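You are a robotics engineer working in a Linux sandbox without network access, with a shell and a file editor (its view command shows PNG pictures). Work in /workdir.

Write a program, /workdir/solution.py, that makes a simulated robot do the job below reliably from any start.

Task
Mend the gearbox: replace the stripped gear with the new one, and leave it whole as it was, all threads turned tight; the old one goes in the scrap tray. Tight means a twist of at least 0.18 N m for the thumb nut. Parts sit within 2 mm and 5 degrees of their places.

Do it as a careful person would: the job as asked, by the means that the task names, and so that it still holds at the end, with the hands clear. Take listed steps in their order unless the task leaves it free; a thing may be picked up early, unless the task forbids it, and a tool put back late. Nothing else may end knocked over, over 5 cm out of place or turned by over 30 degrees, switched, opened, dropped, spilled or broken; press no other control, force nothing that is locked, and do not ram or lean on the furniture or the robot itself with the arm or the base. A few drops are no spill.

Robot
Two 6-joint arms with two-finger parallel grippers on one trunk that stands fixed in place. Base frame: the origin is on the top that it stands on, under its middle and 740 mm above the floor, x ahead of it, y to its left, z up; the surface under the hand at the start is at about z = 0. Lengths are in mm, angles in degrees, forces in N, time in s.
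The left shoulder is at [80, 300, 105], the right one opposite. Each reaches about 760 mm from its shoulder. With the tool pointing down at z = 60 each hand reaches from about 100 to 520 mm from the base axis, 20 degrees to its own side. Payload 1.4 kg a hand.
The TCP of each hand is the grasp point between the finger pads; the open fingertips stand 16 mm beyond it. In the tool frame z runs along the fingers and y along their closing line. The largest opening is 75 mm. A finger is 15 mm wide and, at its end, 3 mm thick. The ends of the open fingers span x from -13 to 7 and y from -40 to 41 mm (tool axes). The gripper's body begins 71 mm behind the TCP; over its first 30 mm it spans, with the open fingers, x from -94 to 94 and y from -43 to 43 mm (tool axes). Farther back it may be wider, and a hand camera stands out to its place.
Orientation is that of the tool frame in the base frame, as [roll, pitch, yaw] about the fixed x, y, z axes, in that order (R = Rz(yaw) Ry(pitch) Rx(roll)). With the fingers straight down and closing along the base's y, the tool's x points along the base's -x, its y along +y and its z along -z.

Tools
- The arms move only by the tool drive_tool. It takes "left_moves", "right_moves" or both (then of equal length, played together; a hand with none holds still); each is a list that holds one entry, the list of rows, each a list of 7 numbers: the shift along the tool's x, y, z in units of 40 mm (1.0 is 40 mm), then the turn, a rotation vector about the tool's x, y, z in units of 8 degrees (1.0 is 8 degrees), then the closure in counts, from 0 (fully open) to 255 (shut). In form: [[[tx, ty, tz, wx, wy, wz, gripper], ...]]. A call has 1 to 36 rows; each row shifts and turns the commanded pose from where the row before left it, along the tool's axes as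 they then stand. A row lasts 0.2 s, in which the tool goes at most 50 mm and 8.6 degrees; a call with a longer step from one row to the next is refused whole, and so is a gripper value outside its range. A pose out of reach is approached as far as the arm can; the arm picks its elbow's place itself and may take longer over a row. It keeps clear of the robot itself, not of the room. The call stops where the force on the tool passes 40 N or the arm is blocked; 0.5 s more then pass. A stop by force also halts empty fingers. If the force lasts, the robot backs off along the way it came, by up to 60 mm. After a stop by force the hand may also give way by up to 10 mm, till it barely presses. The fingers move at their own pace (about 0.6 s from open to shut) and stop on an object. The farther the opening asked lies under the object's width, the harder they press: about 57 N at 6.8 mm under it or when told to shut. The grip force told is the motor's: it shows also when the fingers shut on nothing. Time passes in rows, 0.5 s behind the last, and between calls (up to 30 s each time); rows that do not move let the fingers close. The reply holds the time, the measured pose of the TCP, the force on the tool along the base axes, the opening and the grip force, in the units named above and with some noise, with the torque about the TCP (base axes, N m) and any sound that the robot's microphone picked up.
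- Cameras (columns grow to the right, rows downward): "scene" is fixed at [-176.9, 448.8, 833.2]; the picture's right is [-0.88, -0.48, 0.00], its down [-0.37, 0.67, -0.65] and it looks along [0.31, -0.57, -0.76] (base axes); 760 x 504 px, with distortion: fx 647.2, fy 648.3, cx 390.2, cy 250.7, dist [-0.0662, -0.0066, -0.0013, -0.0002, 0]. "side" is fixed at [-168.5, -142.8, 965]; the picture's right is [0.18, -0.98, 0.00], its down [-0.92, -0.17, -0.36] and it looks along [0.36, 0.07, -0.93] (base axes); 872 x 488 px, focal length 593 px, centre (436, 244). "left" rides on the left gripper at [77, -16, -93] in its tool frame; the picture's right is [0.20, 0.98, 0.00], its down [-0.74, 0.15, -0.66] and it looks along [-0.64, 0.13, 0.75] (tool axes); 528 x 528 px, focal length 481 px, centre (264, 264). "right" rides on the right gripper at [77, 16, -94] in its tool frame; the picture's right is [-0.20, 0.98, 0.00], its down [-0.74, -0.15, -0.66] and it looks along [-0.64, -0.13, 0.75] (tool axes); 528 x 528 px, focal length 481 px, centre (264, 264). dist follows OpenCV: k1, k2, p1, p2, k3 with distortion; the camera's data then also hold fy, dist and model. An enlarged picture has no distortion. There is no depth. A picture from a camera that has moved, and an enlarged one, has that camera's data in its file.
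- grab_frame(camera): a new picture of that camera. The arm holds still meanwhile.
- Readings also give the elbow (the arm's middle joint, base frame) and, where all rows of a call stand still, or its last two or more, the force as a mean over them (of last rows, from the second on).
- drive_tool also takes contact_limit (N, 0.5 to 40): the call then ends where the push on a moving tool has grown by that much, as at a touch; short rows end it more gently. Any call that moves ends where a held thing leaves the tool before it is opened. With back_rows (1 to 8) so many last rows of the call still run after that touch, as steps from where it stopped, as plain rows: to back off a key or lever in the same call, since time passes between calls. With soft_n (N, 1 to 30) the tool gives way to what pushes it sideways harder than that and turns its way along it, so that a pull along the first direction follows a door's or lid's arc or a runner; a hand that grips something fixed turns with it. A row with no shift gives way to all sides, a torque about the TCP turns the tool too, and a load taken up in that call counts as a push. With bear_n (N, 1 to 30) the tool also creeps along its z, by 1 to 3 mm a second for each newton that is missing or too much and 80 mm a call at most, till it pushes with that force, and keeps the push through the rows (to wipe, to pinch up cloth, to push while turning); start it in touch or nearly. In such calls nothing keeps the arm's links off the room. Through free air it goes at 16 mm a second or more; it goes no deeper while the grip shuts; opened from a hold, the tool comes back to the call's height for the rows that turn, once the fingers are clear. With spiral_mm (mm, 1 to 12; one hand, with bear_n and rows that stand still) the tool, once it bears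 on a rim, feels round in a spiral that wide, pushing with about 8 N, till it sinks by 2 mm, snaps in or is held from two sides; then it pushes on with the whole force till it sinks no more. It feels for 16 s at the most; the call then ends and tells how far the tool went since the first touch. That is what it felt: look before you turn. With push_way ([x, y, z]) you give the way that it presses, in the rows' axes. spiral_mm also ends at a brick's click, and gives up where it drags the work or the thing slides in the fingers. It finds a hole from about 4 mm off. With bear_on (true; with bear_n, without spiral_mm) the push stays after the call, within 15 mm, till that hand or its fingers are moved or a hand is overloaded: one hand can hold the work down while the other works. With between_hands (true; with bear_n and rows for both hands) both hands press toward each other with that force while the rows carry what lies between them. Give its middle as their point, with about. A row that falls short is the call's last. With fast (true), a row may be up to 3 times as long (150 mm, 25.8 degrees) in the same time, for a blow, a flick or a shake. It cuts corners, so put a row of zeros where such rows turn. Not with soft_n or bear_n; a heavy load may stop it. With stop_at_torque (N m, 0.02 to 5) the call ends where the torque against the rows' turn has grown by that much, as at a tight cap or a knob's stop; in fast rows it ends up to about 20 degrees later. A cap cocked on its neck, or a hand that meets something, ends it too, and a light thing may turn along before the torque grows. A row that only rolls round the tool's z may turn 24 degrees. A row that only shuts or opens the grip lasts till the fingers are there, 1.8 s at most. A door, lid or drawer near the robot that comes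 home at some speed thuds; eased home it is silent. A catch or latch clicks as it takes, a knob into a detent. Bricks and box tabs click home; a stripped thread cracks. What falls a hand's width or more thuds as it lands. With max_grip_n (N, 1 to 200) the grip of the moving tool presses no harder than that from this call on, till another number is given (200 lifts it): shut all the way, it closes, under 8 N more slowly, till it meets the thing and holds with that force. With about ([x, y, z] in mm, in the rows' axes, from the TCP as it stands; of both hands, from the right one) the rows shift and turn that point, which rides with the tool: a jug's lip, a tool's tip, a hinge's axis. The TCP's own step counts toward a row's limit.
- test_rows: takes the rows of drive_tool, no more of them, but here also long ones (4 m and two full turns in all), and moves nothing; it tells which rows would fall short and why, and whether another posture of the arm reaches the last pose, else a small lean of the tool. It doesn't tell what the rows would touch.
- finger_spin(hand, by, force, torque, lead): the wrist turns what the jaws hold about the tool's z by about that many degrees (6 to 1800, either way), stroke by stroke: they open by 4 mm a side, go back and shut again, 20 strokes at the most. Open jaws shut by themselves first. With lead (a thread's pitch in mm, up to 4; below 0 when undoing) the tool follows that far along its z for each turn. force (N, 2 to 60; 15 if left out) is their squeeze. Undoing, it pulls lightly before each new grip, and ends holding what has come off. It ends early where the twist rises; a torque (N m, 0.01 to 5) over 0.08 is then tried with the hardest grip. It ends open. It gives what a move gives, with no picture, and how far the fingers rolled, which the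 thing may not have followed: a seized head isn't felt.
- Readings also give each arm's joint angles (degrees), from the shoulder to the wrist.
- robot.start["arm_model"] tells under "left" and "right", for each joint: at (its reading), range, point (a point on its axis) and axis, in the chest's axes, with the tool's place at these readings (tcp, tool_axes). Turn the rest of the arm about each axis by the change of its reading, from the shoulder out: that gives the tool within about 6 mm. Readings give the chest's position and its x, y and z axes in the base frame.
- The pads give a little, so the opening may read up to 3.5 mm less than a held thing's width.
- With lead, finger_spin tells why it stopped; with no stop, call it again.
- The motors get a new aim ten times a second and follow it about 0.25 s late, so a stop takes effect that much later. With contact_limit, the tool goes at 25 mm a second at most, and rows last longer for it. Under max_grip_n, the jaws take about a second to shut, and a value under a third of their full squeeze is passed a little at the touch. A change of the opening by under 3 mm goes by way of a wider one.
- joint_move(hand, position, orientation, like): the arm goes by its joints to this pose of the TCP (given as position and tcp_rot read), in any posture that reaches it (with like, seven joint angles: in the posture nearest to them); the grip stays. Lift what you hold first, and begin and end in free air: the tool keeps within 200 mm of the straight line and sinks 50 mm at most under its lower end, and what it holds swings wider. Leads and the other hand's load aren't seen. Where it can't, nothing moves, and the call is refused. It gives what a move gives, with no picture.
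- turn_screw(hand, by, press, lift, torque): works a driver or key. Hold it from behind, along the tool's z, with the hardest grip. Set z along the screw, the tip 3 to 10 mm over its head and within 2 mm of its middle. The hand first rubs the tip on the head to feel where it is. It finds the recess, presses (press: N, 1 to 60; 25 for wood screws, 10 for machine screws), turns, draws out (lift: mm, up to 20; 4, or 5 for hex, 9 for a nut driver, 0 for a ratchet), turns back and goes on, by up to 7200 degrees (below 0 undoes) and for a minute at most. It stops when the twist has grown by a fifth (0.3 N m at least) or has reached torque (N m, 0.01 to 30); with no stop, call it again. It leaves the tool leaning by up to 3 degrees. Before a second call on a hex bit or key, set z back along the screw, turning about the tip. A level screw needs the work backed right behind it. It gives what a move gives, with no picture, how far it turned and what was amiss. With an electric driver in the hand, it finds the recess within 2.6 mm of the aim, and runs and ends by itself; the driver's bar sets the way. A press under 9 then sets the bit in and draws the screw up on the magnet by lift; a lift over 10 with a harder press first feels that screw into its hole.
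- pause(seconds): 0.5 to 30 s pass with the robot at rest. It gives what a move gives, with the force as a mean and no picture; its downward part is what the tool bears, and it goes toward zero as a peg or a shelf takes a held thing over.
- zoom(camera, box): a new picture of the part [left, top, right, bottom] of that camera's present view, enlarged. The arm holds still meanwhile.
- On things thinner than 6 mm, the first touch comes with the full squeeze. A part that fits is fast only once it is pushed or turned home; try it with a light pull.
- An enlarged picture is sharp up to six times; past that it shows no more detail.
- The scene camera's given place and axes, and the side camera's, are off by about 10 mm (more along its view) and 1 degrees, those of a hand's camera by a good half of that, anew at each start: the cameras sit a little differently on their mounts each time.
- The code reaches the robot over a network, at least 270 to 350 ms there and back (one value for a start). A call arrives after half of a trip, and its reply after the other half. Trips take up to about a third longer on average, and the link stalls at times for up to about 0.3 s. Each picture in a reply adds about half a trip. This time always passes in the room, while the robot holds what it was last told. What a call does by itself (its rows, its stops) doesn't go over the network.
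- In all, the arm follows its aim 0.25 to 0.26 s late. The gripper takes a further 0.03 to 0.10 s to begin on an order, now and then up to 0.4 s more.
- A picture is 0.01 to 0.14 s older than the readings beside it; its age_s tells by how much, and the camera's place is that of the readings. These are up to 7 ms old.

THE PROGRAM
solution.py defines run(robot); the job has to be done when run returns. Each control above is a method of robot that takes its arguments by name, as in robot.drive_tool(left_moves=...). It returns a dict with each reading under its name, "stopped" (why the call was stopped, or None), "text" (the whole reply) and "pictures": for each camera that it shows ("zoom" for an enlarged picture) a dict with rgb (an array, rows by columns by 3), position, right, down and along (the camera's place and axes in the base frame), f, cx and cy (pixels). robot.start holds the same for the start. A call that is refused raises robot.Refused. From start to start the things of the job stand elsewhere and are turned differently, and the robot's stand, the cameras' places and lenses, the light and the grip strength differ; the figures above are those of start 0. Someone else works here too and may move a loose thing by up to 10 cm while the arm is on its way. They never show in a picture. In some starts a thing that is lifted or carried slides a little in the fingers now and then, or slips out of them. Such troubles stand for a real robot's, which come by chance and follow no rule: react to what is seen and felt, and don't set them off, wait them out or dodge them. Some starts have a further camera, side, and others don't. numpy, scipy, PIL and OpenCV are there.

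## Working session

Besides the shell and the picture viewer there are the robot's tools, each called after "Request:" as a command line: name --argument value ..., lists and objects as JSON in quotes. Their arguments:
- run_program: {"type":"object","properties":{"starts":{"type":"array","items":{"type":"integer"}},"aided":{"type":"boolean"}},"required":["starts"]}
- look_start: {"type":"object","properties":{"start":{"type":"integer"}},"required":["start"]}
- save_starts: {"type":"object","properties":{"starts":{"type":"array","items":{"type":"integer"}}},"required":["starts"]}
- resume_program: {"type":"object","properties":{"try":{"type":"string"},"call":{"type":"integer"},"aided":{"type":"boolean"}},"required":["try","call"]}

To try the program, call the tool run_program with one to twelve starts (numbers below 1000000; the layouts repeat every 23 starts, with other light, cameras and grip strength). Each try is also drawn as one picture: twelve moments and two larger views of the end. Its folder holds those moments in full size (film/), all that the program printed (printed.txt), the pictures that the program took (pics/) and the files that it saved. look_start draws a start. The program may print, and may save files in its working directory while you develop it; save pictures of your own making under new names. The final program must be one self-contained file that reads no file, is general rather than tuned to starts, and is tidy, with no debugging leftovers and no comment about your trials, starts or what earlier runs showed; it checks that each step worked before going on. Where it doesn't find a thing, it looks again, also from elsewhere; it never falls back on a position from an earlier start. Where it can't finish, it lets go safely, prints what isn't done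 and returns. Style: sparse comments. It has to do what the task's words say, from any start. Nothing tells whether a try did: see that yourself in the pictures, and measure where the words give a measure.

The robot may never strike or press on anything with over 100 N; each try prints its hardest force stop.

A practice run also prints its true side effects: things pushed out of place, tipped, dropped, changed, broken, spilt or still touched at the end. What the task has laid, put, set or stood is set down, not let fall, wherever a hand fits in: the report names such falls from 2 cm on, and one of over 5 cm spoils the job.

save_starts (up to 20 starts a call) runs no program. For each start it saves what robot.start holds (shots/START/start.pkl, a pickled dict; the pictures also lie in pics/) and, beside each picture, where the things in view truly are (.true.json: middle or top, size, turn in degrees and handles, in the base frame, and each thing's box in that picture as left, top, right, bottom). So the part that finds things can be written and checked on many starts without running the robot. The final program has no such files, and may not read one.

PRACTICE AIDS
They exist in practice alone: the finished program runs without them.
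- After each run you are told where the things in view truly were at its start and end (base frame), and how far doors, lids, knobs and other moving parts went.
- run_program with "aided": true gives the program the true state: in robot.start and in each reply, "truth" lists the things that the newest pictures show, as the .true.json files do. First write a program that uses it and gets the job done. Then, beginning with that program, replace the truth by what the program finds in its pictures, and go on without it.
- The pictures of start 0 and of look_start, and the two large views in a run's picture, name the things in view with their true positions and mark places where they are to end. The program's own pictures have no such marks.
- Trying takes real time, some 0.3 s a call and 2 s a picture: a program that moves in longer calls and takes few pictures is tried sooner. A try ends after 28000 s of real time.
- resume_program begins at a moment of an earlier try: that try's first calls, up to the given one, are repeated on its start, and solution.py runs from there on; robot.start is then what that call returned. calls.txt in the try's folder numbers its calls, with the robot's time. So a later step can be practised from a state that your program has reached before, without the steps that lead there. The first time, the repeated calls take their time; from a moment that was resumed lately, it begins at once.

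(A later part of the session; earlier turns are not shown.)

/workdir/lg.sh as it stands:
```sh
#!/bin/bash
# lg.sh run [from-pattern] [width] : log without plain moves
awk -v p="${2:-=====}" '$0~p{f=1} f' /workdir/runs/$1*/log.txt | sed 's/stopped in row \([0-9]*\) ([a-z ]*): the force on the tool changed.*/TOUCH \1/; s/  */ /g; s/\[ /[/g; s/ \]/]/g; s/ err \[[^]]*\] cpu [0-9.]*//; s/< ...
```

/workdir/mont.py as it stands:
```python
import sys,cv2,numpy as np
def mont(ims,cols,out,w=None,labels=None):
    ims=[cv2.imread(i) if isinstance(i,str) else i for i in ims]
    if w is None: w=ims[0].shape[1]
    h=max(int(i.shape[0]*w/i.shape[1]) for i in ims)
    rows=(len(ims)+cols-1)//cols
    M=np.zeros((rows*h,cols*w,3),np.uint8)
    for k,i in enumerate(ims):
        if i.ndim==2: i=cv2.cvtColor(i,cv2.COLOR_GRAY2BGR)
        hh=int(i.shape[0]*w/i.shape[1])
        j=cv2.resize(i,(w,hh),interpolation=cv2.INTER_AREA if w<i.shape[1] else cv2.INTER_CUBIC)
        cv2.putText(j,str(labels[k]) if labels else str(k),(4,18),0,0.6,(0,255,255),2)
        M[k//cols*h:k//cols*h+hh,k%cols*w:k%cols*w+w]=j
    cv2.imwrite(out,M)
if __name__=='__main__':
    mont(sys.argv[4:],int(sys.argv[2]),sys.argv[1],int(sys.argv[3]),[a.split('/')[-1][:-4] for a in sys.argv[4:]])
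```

Request:
run_program --starts '[1,3,4]'

```text
start 1: the program ran to its end; ended at 289 s after 176 calls; force stops 0; side effects: none; picture: runs/015_start1/film.png
truly, at the start (base frame, mm): wrist gearbox middle [311.0, -164.0, 46.0], turned -91.0 degrees; steel pinion middle [312.0, -129.0, 56.0], turned -76.0 degrees; output gear middle [311.0, -210.0, 56.0], turned -82.0 degrees; new gear middle [133.0, -152.0, 10.0], turned -124.0 degrees; clear cover middle [311.0, -164.0, 76.0], turned -91.0 degrees; thumb nut middle [311.0, -164.0, 93.0], turned -91.0 degrees; stripped gear middle [311.0, -164.0, 56.0], turned -91.0 degrees; scrap tray top [210.0, 180.0, 4.0], turned -90.0 degrees; lid middle [525.0, 240.0, 153.0], turned -80.0 degrees; penetrating oil can middle [525.0, 240.0, 81.0], turned -80.0 degrees; spacer sleeve middle [260.0, 290.0, 15.0], turned -80.0 degrees; leaflet middle [478.0, -80.0, 133.0], turned -86.0 degrees; scrap tray middle [210.0, 180.0, 15.0], turned -90.0 degrees; parts bin middle [525.0, -510.0, 63.0], turned -90.0 degrees
truly, at the end (base frame, mm): wrist gearbox middle [311.0, -164.0, 46.0], turned -91.0 degrees; steel pinion middle [312.0, -129.0, 56.0], turned -81.0 degrees; output gear middle [311.0, -210.0, 56.0], turned -85.0 degrees; new gear middle [311.0, -165.0, 56.0], turned -16.0 degrees; clear cover middle [294.0, -363.0, 8.0], turned -173.0 degrees; thumb nut middle [185.0, -81.0, 9.0], turned -42.0 degrees; stripped gear middle [209.0, 176.0, 14.0], turned -50.0 degrees; scrap tray top [210.0, 180.0, 4.0], turned -90.0 degrees; spacer sleeve middle [260.0, 290.0, 15.0], turned -80.0 degrees; scrap tray middle [210.0, 180.0, 15.0], turned -90.0 degrees; leaflet middle [478.0,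 -80.0, 133.0], turned -86.0 degrees; parts bin middle [525.0, -510.0, 63.0], turned -90.0 degrees; lid middle [525.0, 240.0, 153.0], turned -80.0 degrees; penetrating oil can middle [525.0, 240.0, 81.0], turned -80.0 degrees
 return all(self.drive(aims[k:k + 36], **options) for k in range(0, len(aims), 36))
               ~~~~~~~~~~^^^^^^^^^^^^^^^^^^^^^^^^^^^
  File "solution.py", line 641, in drive
    raise Slipped(f"the {part.name} slipped out of the fingers")
<run_path>.Slipped: the cover slipped out of the fingers

start 3: the program ran to its end; ended at 268 s after 153 calls; force stops 0; side effects: none; picture: runs/015_start3/film.png
truly, at the start (base frame, mm): wrist gearbox middle [157.0, 97.0, 46.0], turned -60.0 degrees; steel pinion middle [139.0, 128.0, 56.0], turned -45.0 degrees; output gear middle [180.0, 58.0, 56.0], turned -51.0 degrees; new gear middle [82.0, -162.0, 10.0], turned 87.0 degrees; clear cover middle [157.0, 97.0, 76.0], turned -60.0 degrees; thumb nut middle [157.0, 97.0, 93.0], turned -60.0 degrees; stripped gear middle [157.0, 97.0, 56.0], turned -60.0 degrees; scrap tray top [210.0, 380.0, 4.0], turned -90.0 degrees; parts bin middle [525.0, -310.0, 63.0], turned -90.0 degrees; scrap tray middle [210.0, 380.0, 15.0], turned -90.0 degrees; spacer sleeve middle [260.0, 490.0, 15.0], turned -80.0 degrees; lid middle [525.0, 440.0, 153.0], turned -80.0 degrees; penetrating oil can middle [525.0, 440.0, 81.0], turned -80.0 degrees; leaflet middle [414.0, 38.0, 133.0], turned -89.0 degrees
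truly, at the end (base frame, mm): wrist gearbox middle [157.0, 97.0, 46.0], turned -60.0 degrees; steel pinion middle [139.0, 128.0, 56.0], turned -45.0 degrees; output gear middle [180.0, 58.0, 56.0], turned -51.0 degrees; new gear middle [95.0, -61.0, 10.0], turned 50.0 degrees; clear cover middle [400.0, 387.0, 8.0], turned 91.0 degrees; thumb nut middle [262.0, 160.0, 9.0], turned 9.0 degrees; stripped gear middle [205.0, 399.0, 14.0], turned 90.0 degrees; scrap tray top [210.0, 380.0, 4.0], turned -90.0 degrees; leaflet middle [418.0, 40.0, 133.0], turned -90.0 degrees; knurled nut middle [245.0, -758.0, 7.0], turned -90.0 degrees; parts bin middle [525.0, -310.0, 63.0], turned -90.0 degrees; knurled nut middle [245.0, -814.0, 7.0], turned -90.0 degrees; parts bin middle [525.0, -690.0, 63.0], turned -87.0 degrees
f(*a, **k); Spy.cpu = round(time.process_time() - t, 1); after(r, *a, **k); return r
                                 ~^^^^^^^^^
  File "solution.py", line 667, in settle
    raise Trouble(f"the {self.hand} hand does not get to its place")
<run_path>.Trouble: the left hand does not get to its place

start 4: the program ran to its end; ended at 252 s after 155 calls; force stops 0; side effects: drive gear is still touched; picture: runs/015_start4/film.png
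truly, at the start (base frame, mm): wrist gearbox middle [265.0, -46.0, 46.0], turned -71.0 degrees; steel pinion middle [253.0, -12.0, 56.0], turned -56.0 degrees; output gear middle [279.0, -89.0, 56.0], turned -62.0 degrees; new gear middle [180.0, -217.0, 10.0], turned 105.0 degrees; clear cover middle [265.0, -46.0, 76.0], turned -71.0 degrees; thumb nut middle [265.0, -46.0, 93.0], turned -71.0 degrees; stripped gear middle [265.0, -46.0, 56.0], turned -71.0 degrees; scrap tray top [210.0, 180.0, 4.0], turned -90.0 degrees; lid middle [525.0, 240.0, 153.0], turned -80.0 degrees; leaflet middle [500.0, -134.0, 133.0], turned -94.0 degrees; penetrating oil can middle [525.0, 240.0, 81.0], turned -80.0 degrees; spacer sleeve middle [260.0, 290.0, 15.0], turned -80.0 degrees; scrap tray middle [210.0, 180.0, 15.0], turned -90.0 degrees; parts bin middle [525.0, -510.0, 63.0], turned -90.0 degrees
truly, at the end (base frame, mm): wrist gearbox middle [265.0, -46.0, 46.0], turned -71.0 degrees; steel pinion middle [253.0, -12.0, 56.0], turned -56.0 degrees; output gear middle [279.0, -89.0, 56.0], turned -62.0 degrees; new gear middle [264.0, -45.0, 90.0], turned 131.0 degrees; clear cover middle [280.0, -344.0, 8.0], turned -90.0 degrees; thumb nut middle [155.0, -101.0, 9.0], turned 21.0 degrees; stripped gear middle [208.0, 177.0, 14.0], turned 90.0 degrees; scrap tray top [210.0, 180.0, 4.0], turned -90.0 degrees; spacer sleeve middle [260.0, 290.0, 15.0], turned -80.0 degrees; leaflet middle [500.0, -134.0, 133.0], turned -94.0 degrees; scrap tray middle [210.0, 180.0, 15.0], turned -90.0 degrees; lid middle [525.0, 240.0, 153.0], turned -80.0 degrees; penetrating oil can middle [525.0, 240.0, 81.0], turned -80.0 degrees
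", line 1303, in fit_new_gear
    self.slide_on(self.new, np.arange(16) * 22.5)
    ~~~~~~~~~~~~~^^^^^^^^^^^^^^^^^^^^^^^^^^^^^^^^
  File "solution.py", line 1185, in slide_on
    raise Trouble(f"the {part.name} does not go onto the shaft")
<run_path>.Trouble: the new gear does not go onto the shaft
```

```bash
cd /workdir && for d in runs/015*; do echo $d; grep -E "=====|TROUBLE|Error" $d/log.txt | cut -c1-150; grep -o 'err \[[^]]*\]' $d/log.txt | tail -1; done
```

```text
runs/015_start1
[0 0] ===== survey call 0 real 0
[10 12] ===== remove_nut call 10 real 19
[63 145] ===== remove_cover call 63 real 278
[82 171] ===== scrap_old_gear call 82 real 316
[121 220] ===== fit_new_gear call 121 real 382
[160 270] ===== fit_cover call 160 real 458
[176 289] TROUBLE Slipped the cover slipped out of the fingers
err [-0.2  0.6 -0.5 -0.2  0.1  2.3  1.5 -0.2 -2.7]
runs/015_start3
[0 0] ===== survey call 0 real 0
[10 12] ===== remove_nut call 10 real 21
[61 144] ===== remove_cover call 61 real 235
[82 174] ===== scrap_old_gear call 82 real 276
[112 218] ===== fit_new_gear call 112 real 331
[148 263] TROUBLE Moved the new gear was not where it had been
[153 268] TROUBLE Trouble the left hand does not get to its place
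err [ 1.1 -0.2  0.4  2.4  2.3 -3.4  0.5 -0.2  1.4]
runs/015_start4
[0 0] ===== survey call 0 real 0
[10 12] ===== remove_nut call 10 real 19
[64 139] ===== remove_cover call 64 real 242
[85 166] ===== scrap_old_gear call 85 real 280
[124 215] ===== fit_new_gear call 124 real 348
[155 252] TROUBLE Trouble the new gear does not go onto the shaft
err [-0.   0.3  0.1 -1.5  0.3 -2.7  1.1  0.2 -3.3]
```

```bash
cd /workdir && ./lg.sh 015_start1 "== fit_new" | grep -v "settle [0-9]" | sed -n '9,62p'; echo; ./lg.sh 015_start4 "== fit_new" | grep -v "settle [0-9]" | sed -n '9,/TROUBLE/p'
```

```text
[132 236] r approach<go 8 p [134.6 -149.7 62.4] F [0.7 0. 0.9] Tz 0.01 w 38.1 0.2
[133 236] look r new gear [134.7 -149. 0.2 0.4 -0. 11.1] 0.92
[135 239] settled [-0.3 0.5 0.7 -0.1 0.3 0.2] lag [-0.5 -0.3 0.8 -0.9 0.1 -0.3]
[136 239] look r new gear [135.2 -149.2 0.2 0.2 0.1 10.8] 0.91
[137 240] settled [0.3 -0.4 -0.6 0.1 -0.2 -0.] lag [-0.7 0.1 0.7 -1. -0.1 -0.4]
[138 242] r shut<pick_up<fetch<fit_new_gear 2 p [134.8 -151.3 25.3] F [0.4 -0.1 4.] Tz -0.01 w 16.3 40.1
[139 243] r pick_up<fetch 2 p [134.6 -151. 42.9] F [-0.2 -0.2 -0.6] Tz 0.02 w 16.3 40.3
[140 243] grip new gear [0.2 -0.3 -26.2 -0. 0.3 -8.9]
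[140 243] ranked r 11 [2.8 2.8 2.9 2.9] [37. 3. 100. 77. 90. -86.] cpu 0.0
[143 249] r approach<go 16 p [312.6 -161.9 128.1] F [-1. -1.1 -0.2] Tz 0.0 w 16.3 40.2
[144 249] grip new gear [0.3 -0.3 -26.3 0.3 0.1 -8.8]
[144 249] look r gearbox [315.5 -163.1 -0.3 0. -0. -90.4] 0.88 sits [-0.5 -1.4 103.5 -0.2 -0.3 -157.5]
[144 249] mesh [11.2 2.]
[145 249] grip new gear [0.3 -0.3 -26.4 0.3 0.1 -8.8]
[145 249] look r gearbox [315.6 -163.2 -0.2 0. -0. -90.5] 0.88 sits [-0.6 -1.4 103.5 -0.2 -0.4 -157.5]
[148 254] settled [0.5 -0.2 0.3 -0.1 -0.3 0.] lag [-0.8 -0.6 0.9 -0.6 -0.2 -0.3]
[149 254] grip new gear [0.3 -0.3 -26.4 0.3 0.1 -8.8]
[149 254] look r gearbox [315.7 -163.5 -0.1 0. -0. -90.6] 0.87 sits [-0.1 -0.4 94.5 0.2 0.4 -150.7]
[150 258] r feel<slide_on 13 contact_limit=5.0 p [313.5 -162. 89.3] F [0.4 0.4 -0.2] Tz -0.05 w 16.3 40.0 TOUCH 13
[151 259] r feel<slide_on 3 contact_limit=5.0 p [313.7 -162.3 82.9] F [-0.4 0.9 0.] Tz -0.01 w 16.3 40.0
[152 259] grip new gear [0.2 -0.3 -26.3 0.4 0.2 -9.]
[152 259] look r gearbox [315.5 -163.5 -0.1 -0.2 0.2 -90.6] 0.84 sits [-0.3 0. 57.5 0.9 -0. -151.]
[155 263] settled [-0.7 -0.5 -0. 0.2 0.2 0.1] lag [-1.3 -0.5 0.7 0. -0.3 -0.8]
[156 263] grip new gear [0.3 -0.4 -26.3 0.3 0.4 -9.1]
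[156 263] look r gearbox [315. -163.1 0.3 -0.1 0.2 -90.5] 0.84 sits [-0.3 -0.1 56.4 0.4 -0.3 -151.2]
[157 267] r feel<slide_on 7 contact_limit=4.0 p [313.7 -161.8 70.5] F [-1.4 0.7 1.2] Tz -0.02 w 16.3 39.8 TOUCH 7
[157 267] height 45.2
[158 268] r open<slide_on<fit_new_gear 1 p [313.7 -161.7 70.5] F [-0.4 0.2 0.5] Tz 0.02 w 32.2 0.2
[159 270] r slide_on<fit_new_gear 4 p [311.2 -162.5 119.7] F [-0.6 -0.5 0.1] Tz 0.0 w 32.2 0.0
[160 270] look r gearbox [315.2 -162.9 0. 0.1 -0. -90.5] 0.88
[160 270] seat new gear [-0.2 -0.1 45.4 -0.1 0.1 -150.8] 0.87
[160 270] ===== fit_cover call 160 real 458
[161 272] r open<pick_up<fetch<fit_cover 1 p [311.6 -162.4 120.2] F [-0.7 -0.4 -0.7] Tz 0.02 w 46.0 0.1
[161 272] ranked r 45 [0.2 0.4 0.4 0.8] [-7. 1. 120. 59. 90. -50.] cpu 0.0
[164 276] r approach<go 14 p [288.1 -356.5 58.2] F [-0.1 0.3 -0.8] Tz 0.02 w 46.0 0.1
[165 276] look r cover [294.8 -363. -0.6 0.3 0.7 -179.4] 0.82
[167 279] settled [0.5 0.5 1.1 0.2 -0.2 0.] lag [-1.8 1.1 -0.8 0.4 -0.2 -1.4]
[168 279] look r cover [294.8 -363.1 -0.4 0.2 0.6 -179.6] 0.83
[170 282] settled [-0.4 -0.5 -0.2 0.1 -0.1 -0.1] lag [-1.6 0.6 0. -0.1 -0.1 -1.3]
[171 284] r shut<pick_up<fetch<fit_cover 2 p [294.7 -362. 19.5] F [1.3 0.1 4.4] Tz -0.1 w 24.1 53.8
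[172 285] r pick_up<fetch 2 p [295.3 -363. 37.2] F [-0.5 0.9 -1.3] Tz -0.01 w 24.1 53.6
[173 285] grip cover [-0.2 -0.3 -21.8 0.4 0.1 139.5]
[173 285] ranked r 1 [3.2] [37. 2. 103. 76. 90. -95.] cpu 0.0
[176 289] r approach<go 16 p [292.4 -318.3 178.1] F [-0.4 0.2 -0.9] Tz 0.01 w 17.8 0.0 stopped in row 9 (right hand): the held thing left the tool; th
[176 289] TROUBLE Slipped the cover slipped out of the fingers
[176 289] Traceback (most recent call last):
 File "solution.py", line 1400, in run
 step()
 ~~~~^^
 File "solution.py", line 1308, in fit_cover
 self.slide_on(self.cover, [0])
 ~~~~~~~~~~~~~^^^^^^^^^^^^^^^^^
 File "solution.py", line 1176, in slide_on
 yaw = self.go(arm, plans, [self.box, *self.mounted])

[135 231] r approach<go 7 p [180.8 -219.3 56.] F [0.2 0. -0.3] Tz 0.01 w 37.6 0.1
[136 231] look r new gear [185.6 -220. -0.1 0.4 0.4 14.9] 0.92
[138 234] settled [0.6 0.9 0.7 -0.2 -0.3 -0.2] lag [-0.6 -0. -0.3 0.9 1. 0.5]
[139 234] look r new gear [185.7 -219.4 0. 0.2 0.3 15.2] 0.88
[141 236] settled [0.1 -0.4 0.2 0.2 0.1 0.2] lag [-0.9 -0.5 0.3 0.5 0.8 -0.]
[142 238] r shut<pick_up<fetch<fit_new_gear 2 p [180.6 -218.9 25.1] F [0.1 0.1 3.5] Tz 0.01 w 16.6 37.6
[143 239] r pick_up<fetch 3 p [181. -217.7 43.9] F [-0.2 0.3 -1.] Tz 0.01 w 16.6 37.4
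[144 239] grip new gear [0.8 -0.4 -26.4 -0.2 0.6 25.6]
[144 239] ranked r 11 [2.3 2.4 2.5 2.5] [46. 21. 79. 81. 89. 33.] cpu 0.0
[147 244] r approach<go 14 p [266.7 -54.1 134.7] F [-1.5 -1.9 -0.8] Tz -0.03 w 16.6 37.4
[148 244] grip new gear [0.7 -0.4 -26.3 0.1 0.4 25.5]
[148 244] look r gearbox [270.7 -46.2 -0.2 -0. -0. -71.2] 0.92 sits [6.3 -0.7 109.2 0.3 -0.3 112.]
[148 244] mesh [0.1 0.1]
[149 244] grip new gear [0.7 -0.4 -26.3 0. 0.5 25.4]
[149 244] look r gearbox [270.6 -46.2 -0.1 -0. 0. -71.2] 0.92 sits [6.3 -0.7 109.2 0.2 -0.3 112.]
[151 247] settled [-0.4 0. 0.7 0.1 -0.3 -0.3] lag [-0.5 0.5 -0.1 0.5 0.3 0.5]
[152 247] grip new gear [0.7 -0.4 -26.2 0. 0.5 25.4]
[152 247] look r gearbox [270.6 -46.2 -0.1 0. -0. -71.2] 0.93 sits [-0.3 0.3 94.5 -0.1 -0.5 113.]
[153 250] r feel<slide_on 13 contact_limit=5.0 p [264.9 -46.8 105.9] F [0.4 -1.1 -0.7] Tz 0.0 w 16.6 37.7 TOUCH 6
[154 251] r feel<slide_on 8 contact_limit=5.0 p [265.2 -47.1 105.9] F [-0.4 1. -0.1] Tz 0.01 w 16.6 37.6 TOUCH 3
[155 252] r feel<slide_on 8 contact_limit=5.0 p [264.8 -46.8 105.8] F [-0.4 -1.5 0.4] Tz 0.0 w 16.6 37.3 TOUCH 2
[155 252] TROUBLE Trouble the new gear does not go onto the shaft
```

```bash
cd /workdir && ./lg.sh 015_start3 "== remove_cover" | grep -E "ranked|spots|approach|look|TROUBLE|hints|no:|=====" | cut -c1-120;  ./lg.sh 015_start3 "Moved" | sed -n 2,8p
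```

```text
[61 144] ===== remove_cover call 61 real 235
[62 146] ranked l 25 [1.4 1.5 1.5 1.6] [64. -2. 108. 72. 88. 8.] cpu 0.0
[65 149] l approach<go 7 p [148.3 94.7 122.6] F [-1.1 0.9 -0.5] Tz 0.01 w 40.6 0.1
[66 149] look l gearbox [146.6 103.8 -0.3 0.3 0.1 118.9] 0.77
[70 154] look l gearbox [146.4 103.7 -0.1 0.2 0.1 118.8] 0.7
[74 160] spots (0.9, 370.0, 390.0) (1.1, 390.0, 390.0) (1.3, 370.0, 450.0)
[74 160] ranked l 24 [2.1 2.1 2.3 2.4] [-25. 15. 99. 63. 87. 71.] cpu 0.0
[77 167] l approach<go 22 p [395.9 395.7 70.9] F [-0.8 0.2 0.1] Tz 0.01 w 24.2 49.5
[82 174] look l cover [387.1 390.6 -1.2 0.3 -0.9 -89.9] 0.82
[82 174] ===== scrap_old_gear call 82 real 276
[84 174] hints scrap tray [210. 383.] [210. 385.] [209. 385.] [209. 385.] [202. 434.] [216. 343.]
[85 177] ranked l 118 [0.7 0.8 0.8 0.8] [-20. -23. 116. 84. 92. -96.] cpu 0.1
[88 184] l approach<go 24 p [213.2 415. 160.3] F [0. -0.4 0.] Tz 0.02 w 74.8 0.0
[89 184] look l scrap tray [196.4 386.8 -1.5 0.7 -1.9 88.6] 0.87
[90 186] ranked l 25 [1.2 1.2 1.4 1.4] [62. -3. 107. 73. 87. 17.] cpu 0.0
[93 190] l approach<go 12 p [136. 90.9 125.3] F [-0.4 0.6 0.4] Tz 0.0 w 32.4 0.1
[94 190] look l gearbox [146.8 104.3 0.1 -0.1 -0.1 118.8] 0.79
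[98 195] look l gearbox [146.1 104.5 0.2 -0.2 -0.1 118.9] 0.78
[103 203] ranked l 38 [2.4 2.4 2.5 2.5] [-46. -19. 130. 66. 88. 58.] cpu 0.0
[106 210] l approach<go 22 p [207.9 409.3 85.7] F [0.7 0.5 0.5] Tz 0.01 w 16.8 39.1
[107 210] look l scrap tray [197.6 382.4 -1.3 0.8 0.4 88.4] 0.78
[112 218] look l stripped gear [192.1 403. 1.7 0.9 -0.4 -91.3] 0.77
[112 218] ===== fit_new_gear call 112 real 331
[114 218] hints new gear [75. -157.] [75. -157.] [75. -157.] [187. -506.] [-72. 615.] [187. -506.]
[114 218] ranked l 1 [0.2] [-40. -15. 105. 78. 90. 0.] cpu 0.0
[117 224] l approach<park 11 p [219.4 430.9 176.3] F [0. 0.5 0.] Tz 0.02 w 33.8 0.0
[117 224] ranked r 91 [0.9 1. 1. 1.] [80. -19. 125. 79. 88. 20.] cpu 0.1
[120 229] r approach<go 13 p [60.5 -173.4 111.3] F [0.6 0. 0.2] Tz 0.01 w 75.0 0.0
[121 229] look r new gear [85.3 -165. 0.1 0.1 0. 15.3] 0.92
[122 231] ranked r 133 [0.8 0.8 0.9 0.9] [72. -20. 136. 65. 89. 22.] cpu 0.1
[125 233] r approach<go 2 p [81.3 -166.4 62.5] F [-0.6 0.1 0.6] Tz 0.01 w 37.7 0.0
[126 233] look r new gear [86.3 -161.9 -0.1 0. -0.1 16.6] 0.93
[128 235] look r new gear [86.3 -161.7 -0.1 -0. -0.1 16.8] 0.9
[132 240] spots (1.0, 100.0, -60.0) (1.4, 220.0, -50.0) (1.5, 160.0, -80.0)
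[132 240] ranked r 36 [1.8 2. 2. 2.] [72. -0. 116. 65. 89. 61.] cpu 0.0
[135 243] r approach<go 6 p [95.6 -62.6 76.9] F [-0.2 -0.4 -0.1] Tz 0.0 w 16.2 32.2
[140 250] look r new gear [100. -61.6 -0.1 0.1 -0.1 -19.9] 0.93
[141 252] ranked r 1 [0.7] [-40. -15. 105. 78. 90. -0.] cpu 0.0
[144 257] r approach<park 14 p [213.8 -428.6 179.5] F [-0.3 0.4 -0.9] Tz -0.03 w 34.3 0.0
[144 257] ranked l 106 [0.1 0.1 0.1 0.1] [83. 32. 78. 67. 88. -2.] cpu 0.1
[147 263] l approach<go 20 p [110. -90.4 51.] F [0.8 -0.5 0.9] Tz -0.02 w 37.9 0.0
[148 263] look l new gear [82.1 -55.4 3.7 0.2 0.4 -18.7] 0.85
[148 263] TROUBLE Moved the new gear was not where it had been
[148 263] ranked l 108 [0.1 0.1 0.2 0.2] [86. 30. 80. 67. 88. 0.] cpu 0.1
[151 266] l approach<go 1 p [91.4 -83.9 54.3] F [-0.1 -1.8 0.2] Tz -0.02 w 37.9 0.1
[152 266] look l new gear [80.9 -56.2 3.1 0.2 0.4 -18.8] 0.91
[153 268] TROUBLE Trouble the left hand does not get to its place
[148 263] ranked l 108 [0.1 0.1 0.2 0.2] [86. 30. 80. 67. 88. 0.] cpu 0.1
[151 266] l approach<go 1 p [91.4 -83.9 54.3] F [-0.1 -1.8 0.2] Tz -0.02 w 37.9 0.1
[152 266] look l new gear [80.9 -56.2 3.1 0.2 0.4 -18.8] 0.91
[153 268] l settle 2 p [90.2 -85.3 35.8] F [-0.6 -0.3 -0.2] Tz 0.0 w 37.9 0.0
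[153 268] TROUBLE Trouble the left hand does not get to its place
[153 268] Traceback (most recent call last):
 File "solution.py", line 1400, in run
```

View /workdir/runs/015_start3/film.png

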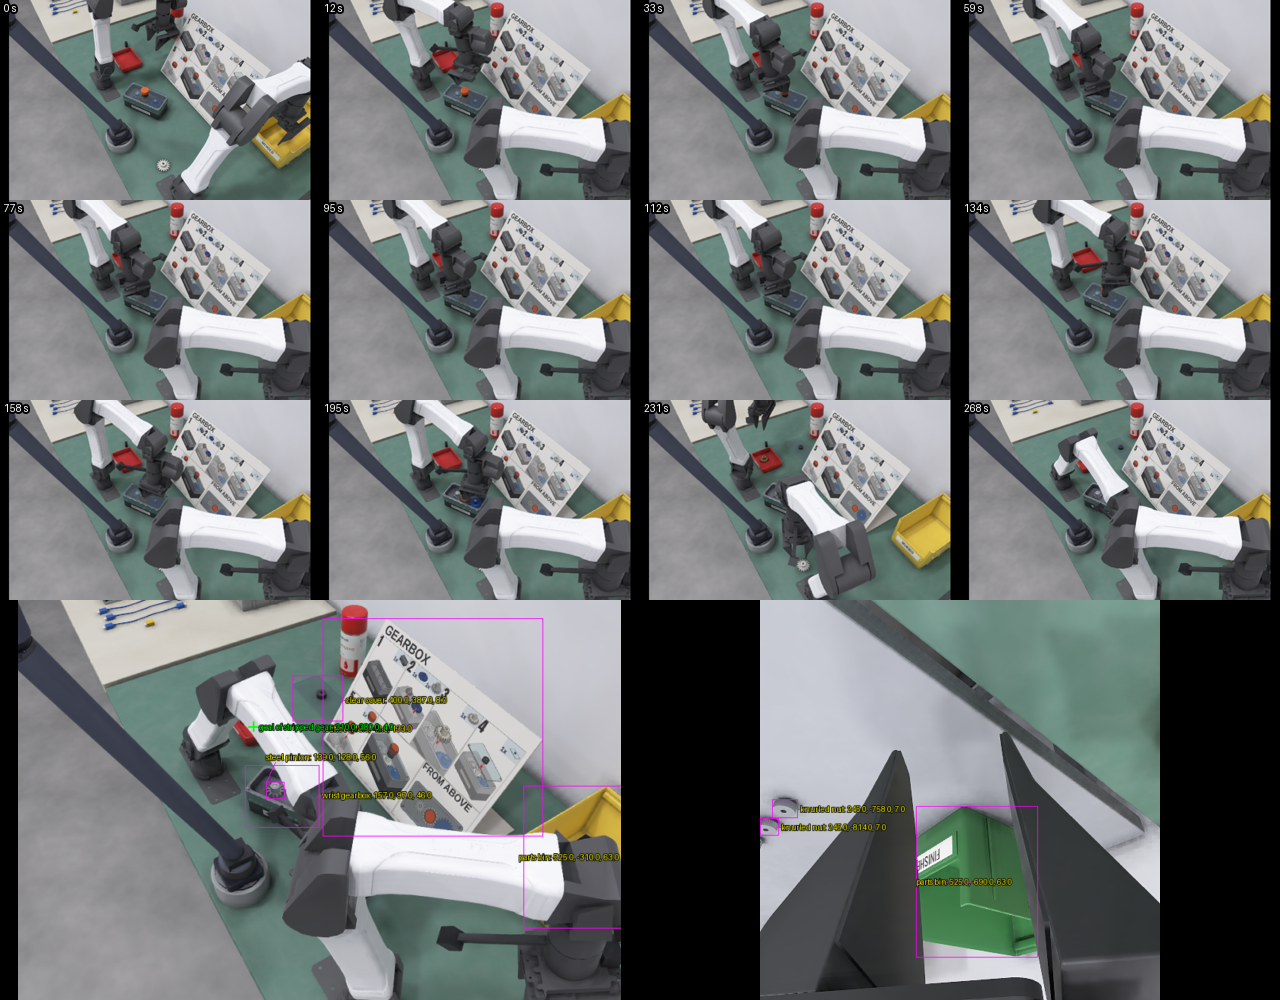

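```bash
cd /workdir && ls runs/015_start3/pics | grep -E "scene.png" | tr '\n' ' '; python3 - <<'E'
import cv2,glob,numpy as np
from mont import mont
f=sorted(glob.glob('runs/015_start3/pics/*scene.png'))+sorted(glob.glob('runs/015_start3/film/*'))
a=cv2.imread(f[0],0);H,W=a.shape
for g in f[1:]:
    b=cv2.imread(g,0)
    if b is None: continue
    b=cv2.resize(b,(W,H));x0,x1,y0,y1=int(.70*W),int(.78*W),int(.2*H),int(.3*H)
    r=cv2.matchTemplate(b[y0-8:y1+8,x0-8:x1+8],a[y0:y1,x0:x1],cv2.TM_CCOEFF_NORMED);print(g.split('/')[-1],np.array(cv2.minMaxLoc(r)[3])-8,round(r.max(),2),end='; ')
mont(['runs/015_start3/o010_gearbox.jpg','runs/015_start1/o144_gearbox.jpg',cv2.resize(cv2.imread('runs/015_start3/heights.png'),None,fx=4,fy=4,interpolation=0)],3,'v/a.png',560)
E
```

```text
000_scene.png 006_scene.png 108_scene.png 141_scene.png 006_scene.png [0 0] 1.0; 108_scene.png [ 1 -1] 0.9; 141_scene.png [ 1 -1] 0.9; 00_0s.png [-8  0] 0.66; 01_12s.png [-8  0] 0.69; 02_33s.png [-8  0] 0.69; 03_59s.png [-8  0] 0.69; 04_77s.png [-8  0] 0.69; 05_95s.png [-8  0] 0.69; 06_112s.png [-8  0] 0.69; 07_134s.png [-8  0] 0.69; 08_158s.png [-8 -1] 0.83; 09_195s.png [-8 -1] 0.83; 10_231s.png [-8 -1] 0.84; 11_268s.png [-8 -2] 0.84; 
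```

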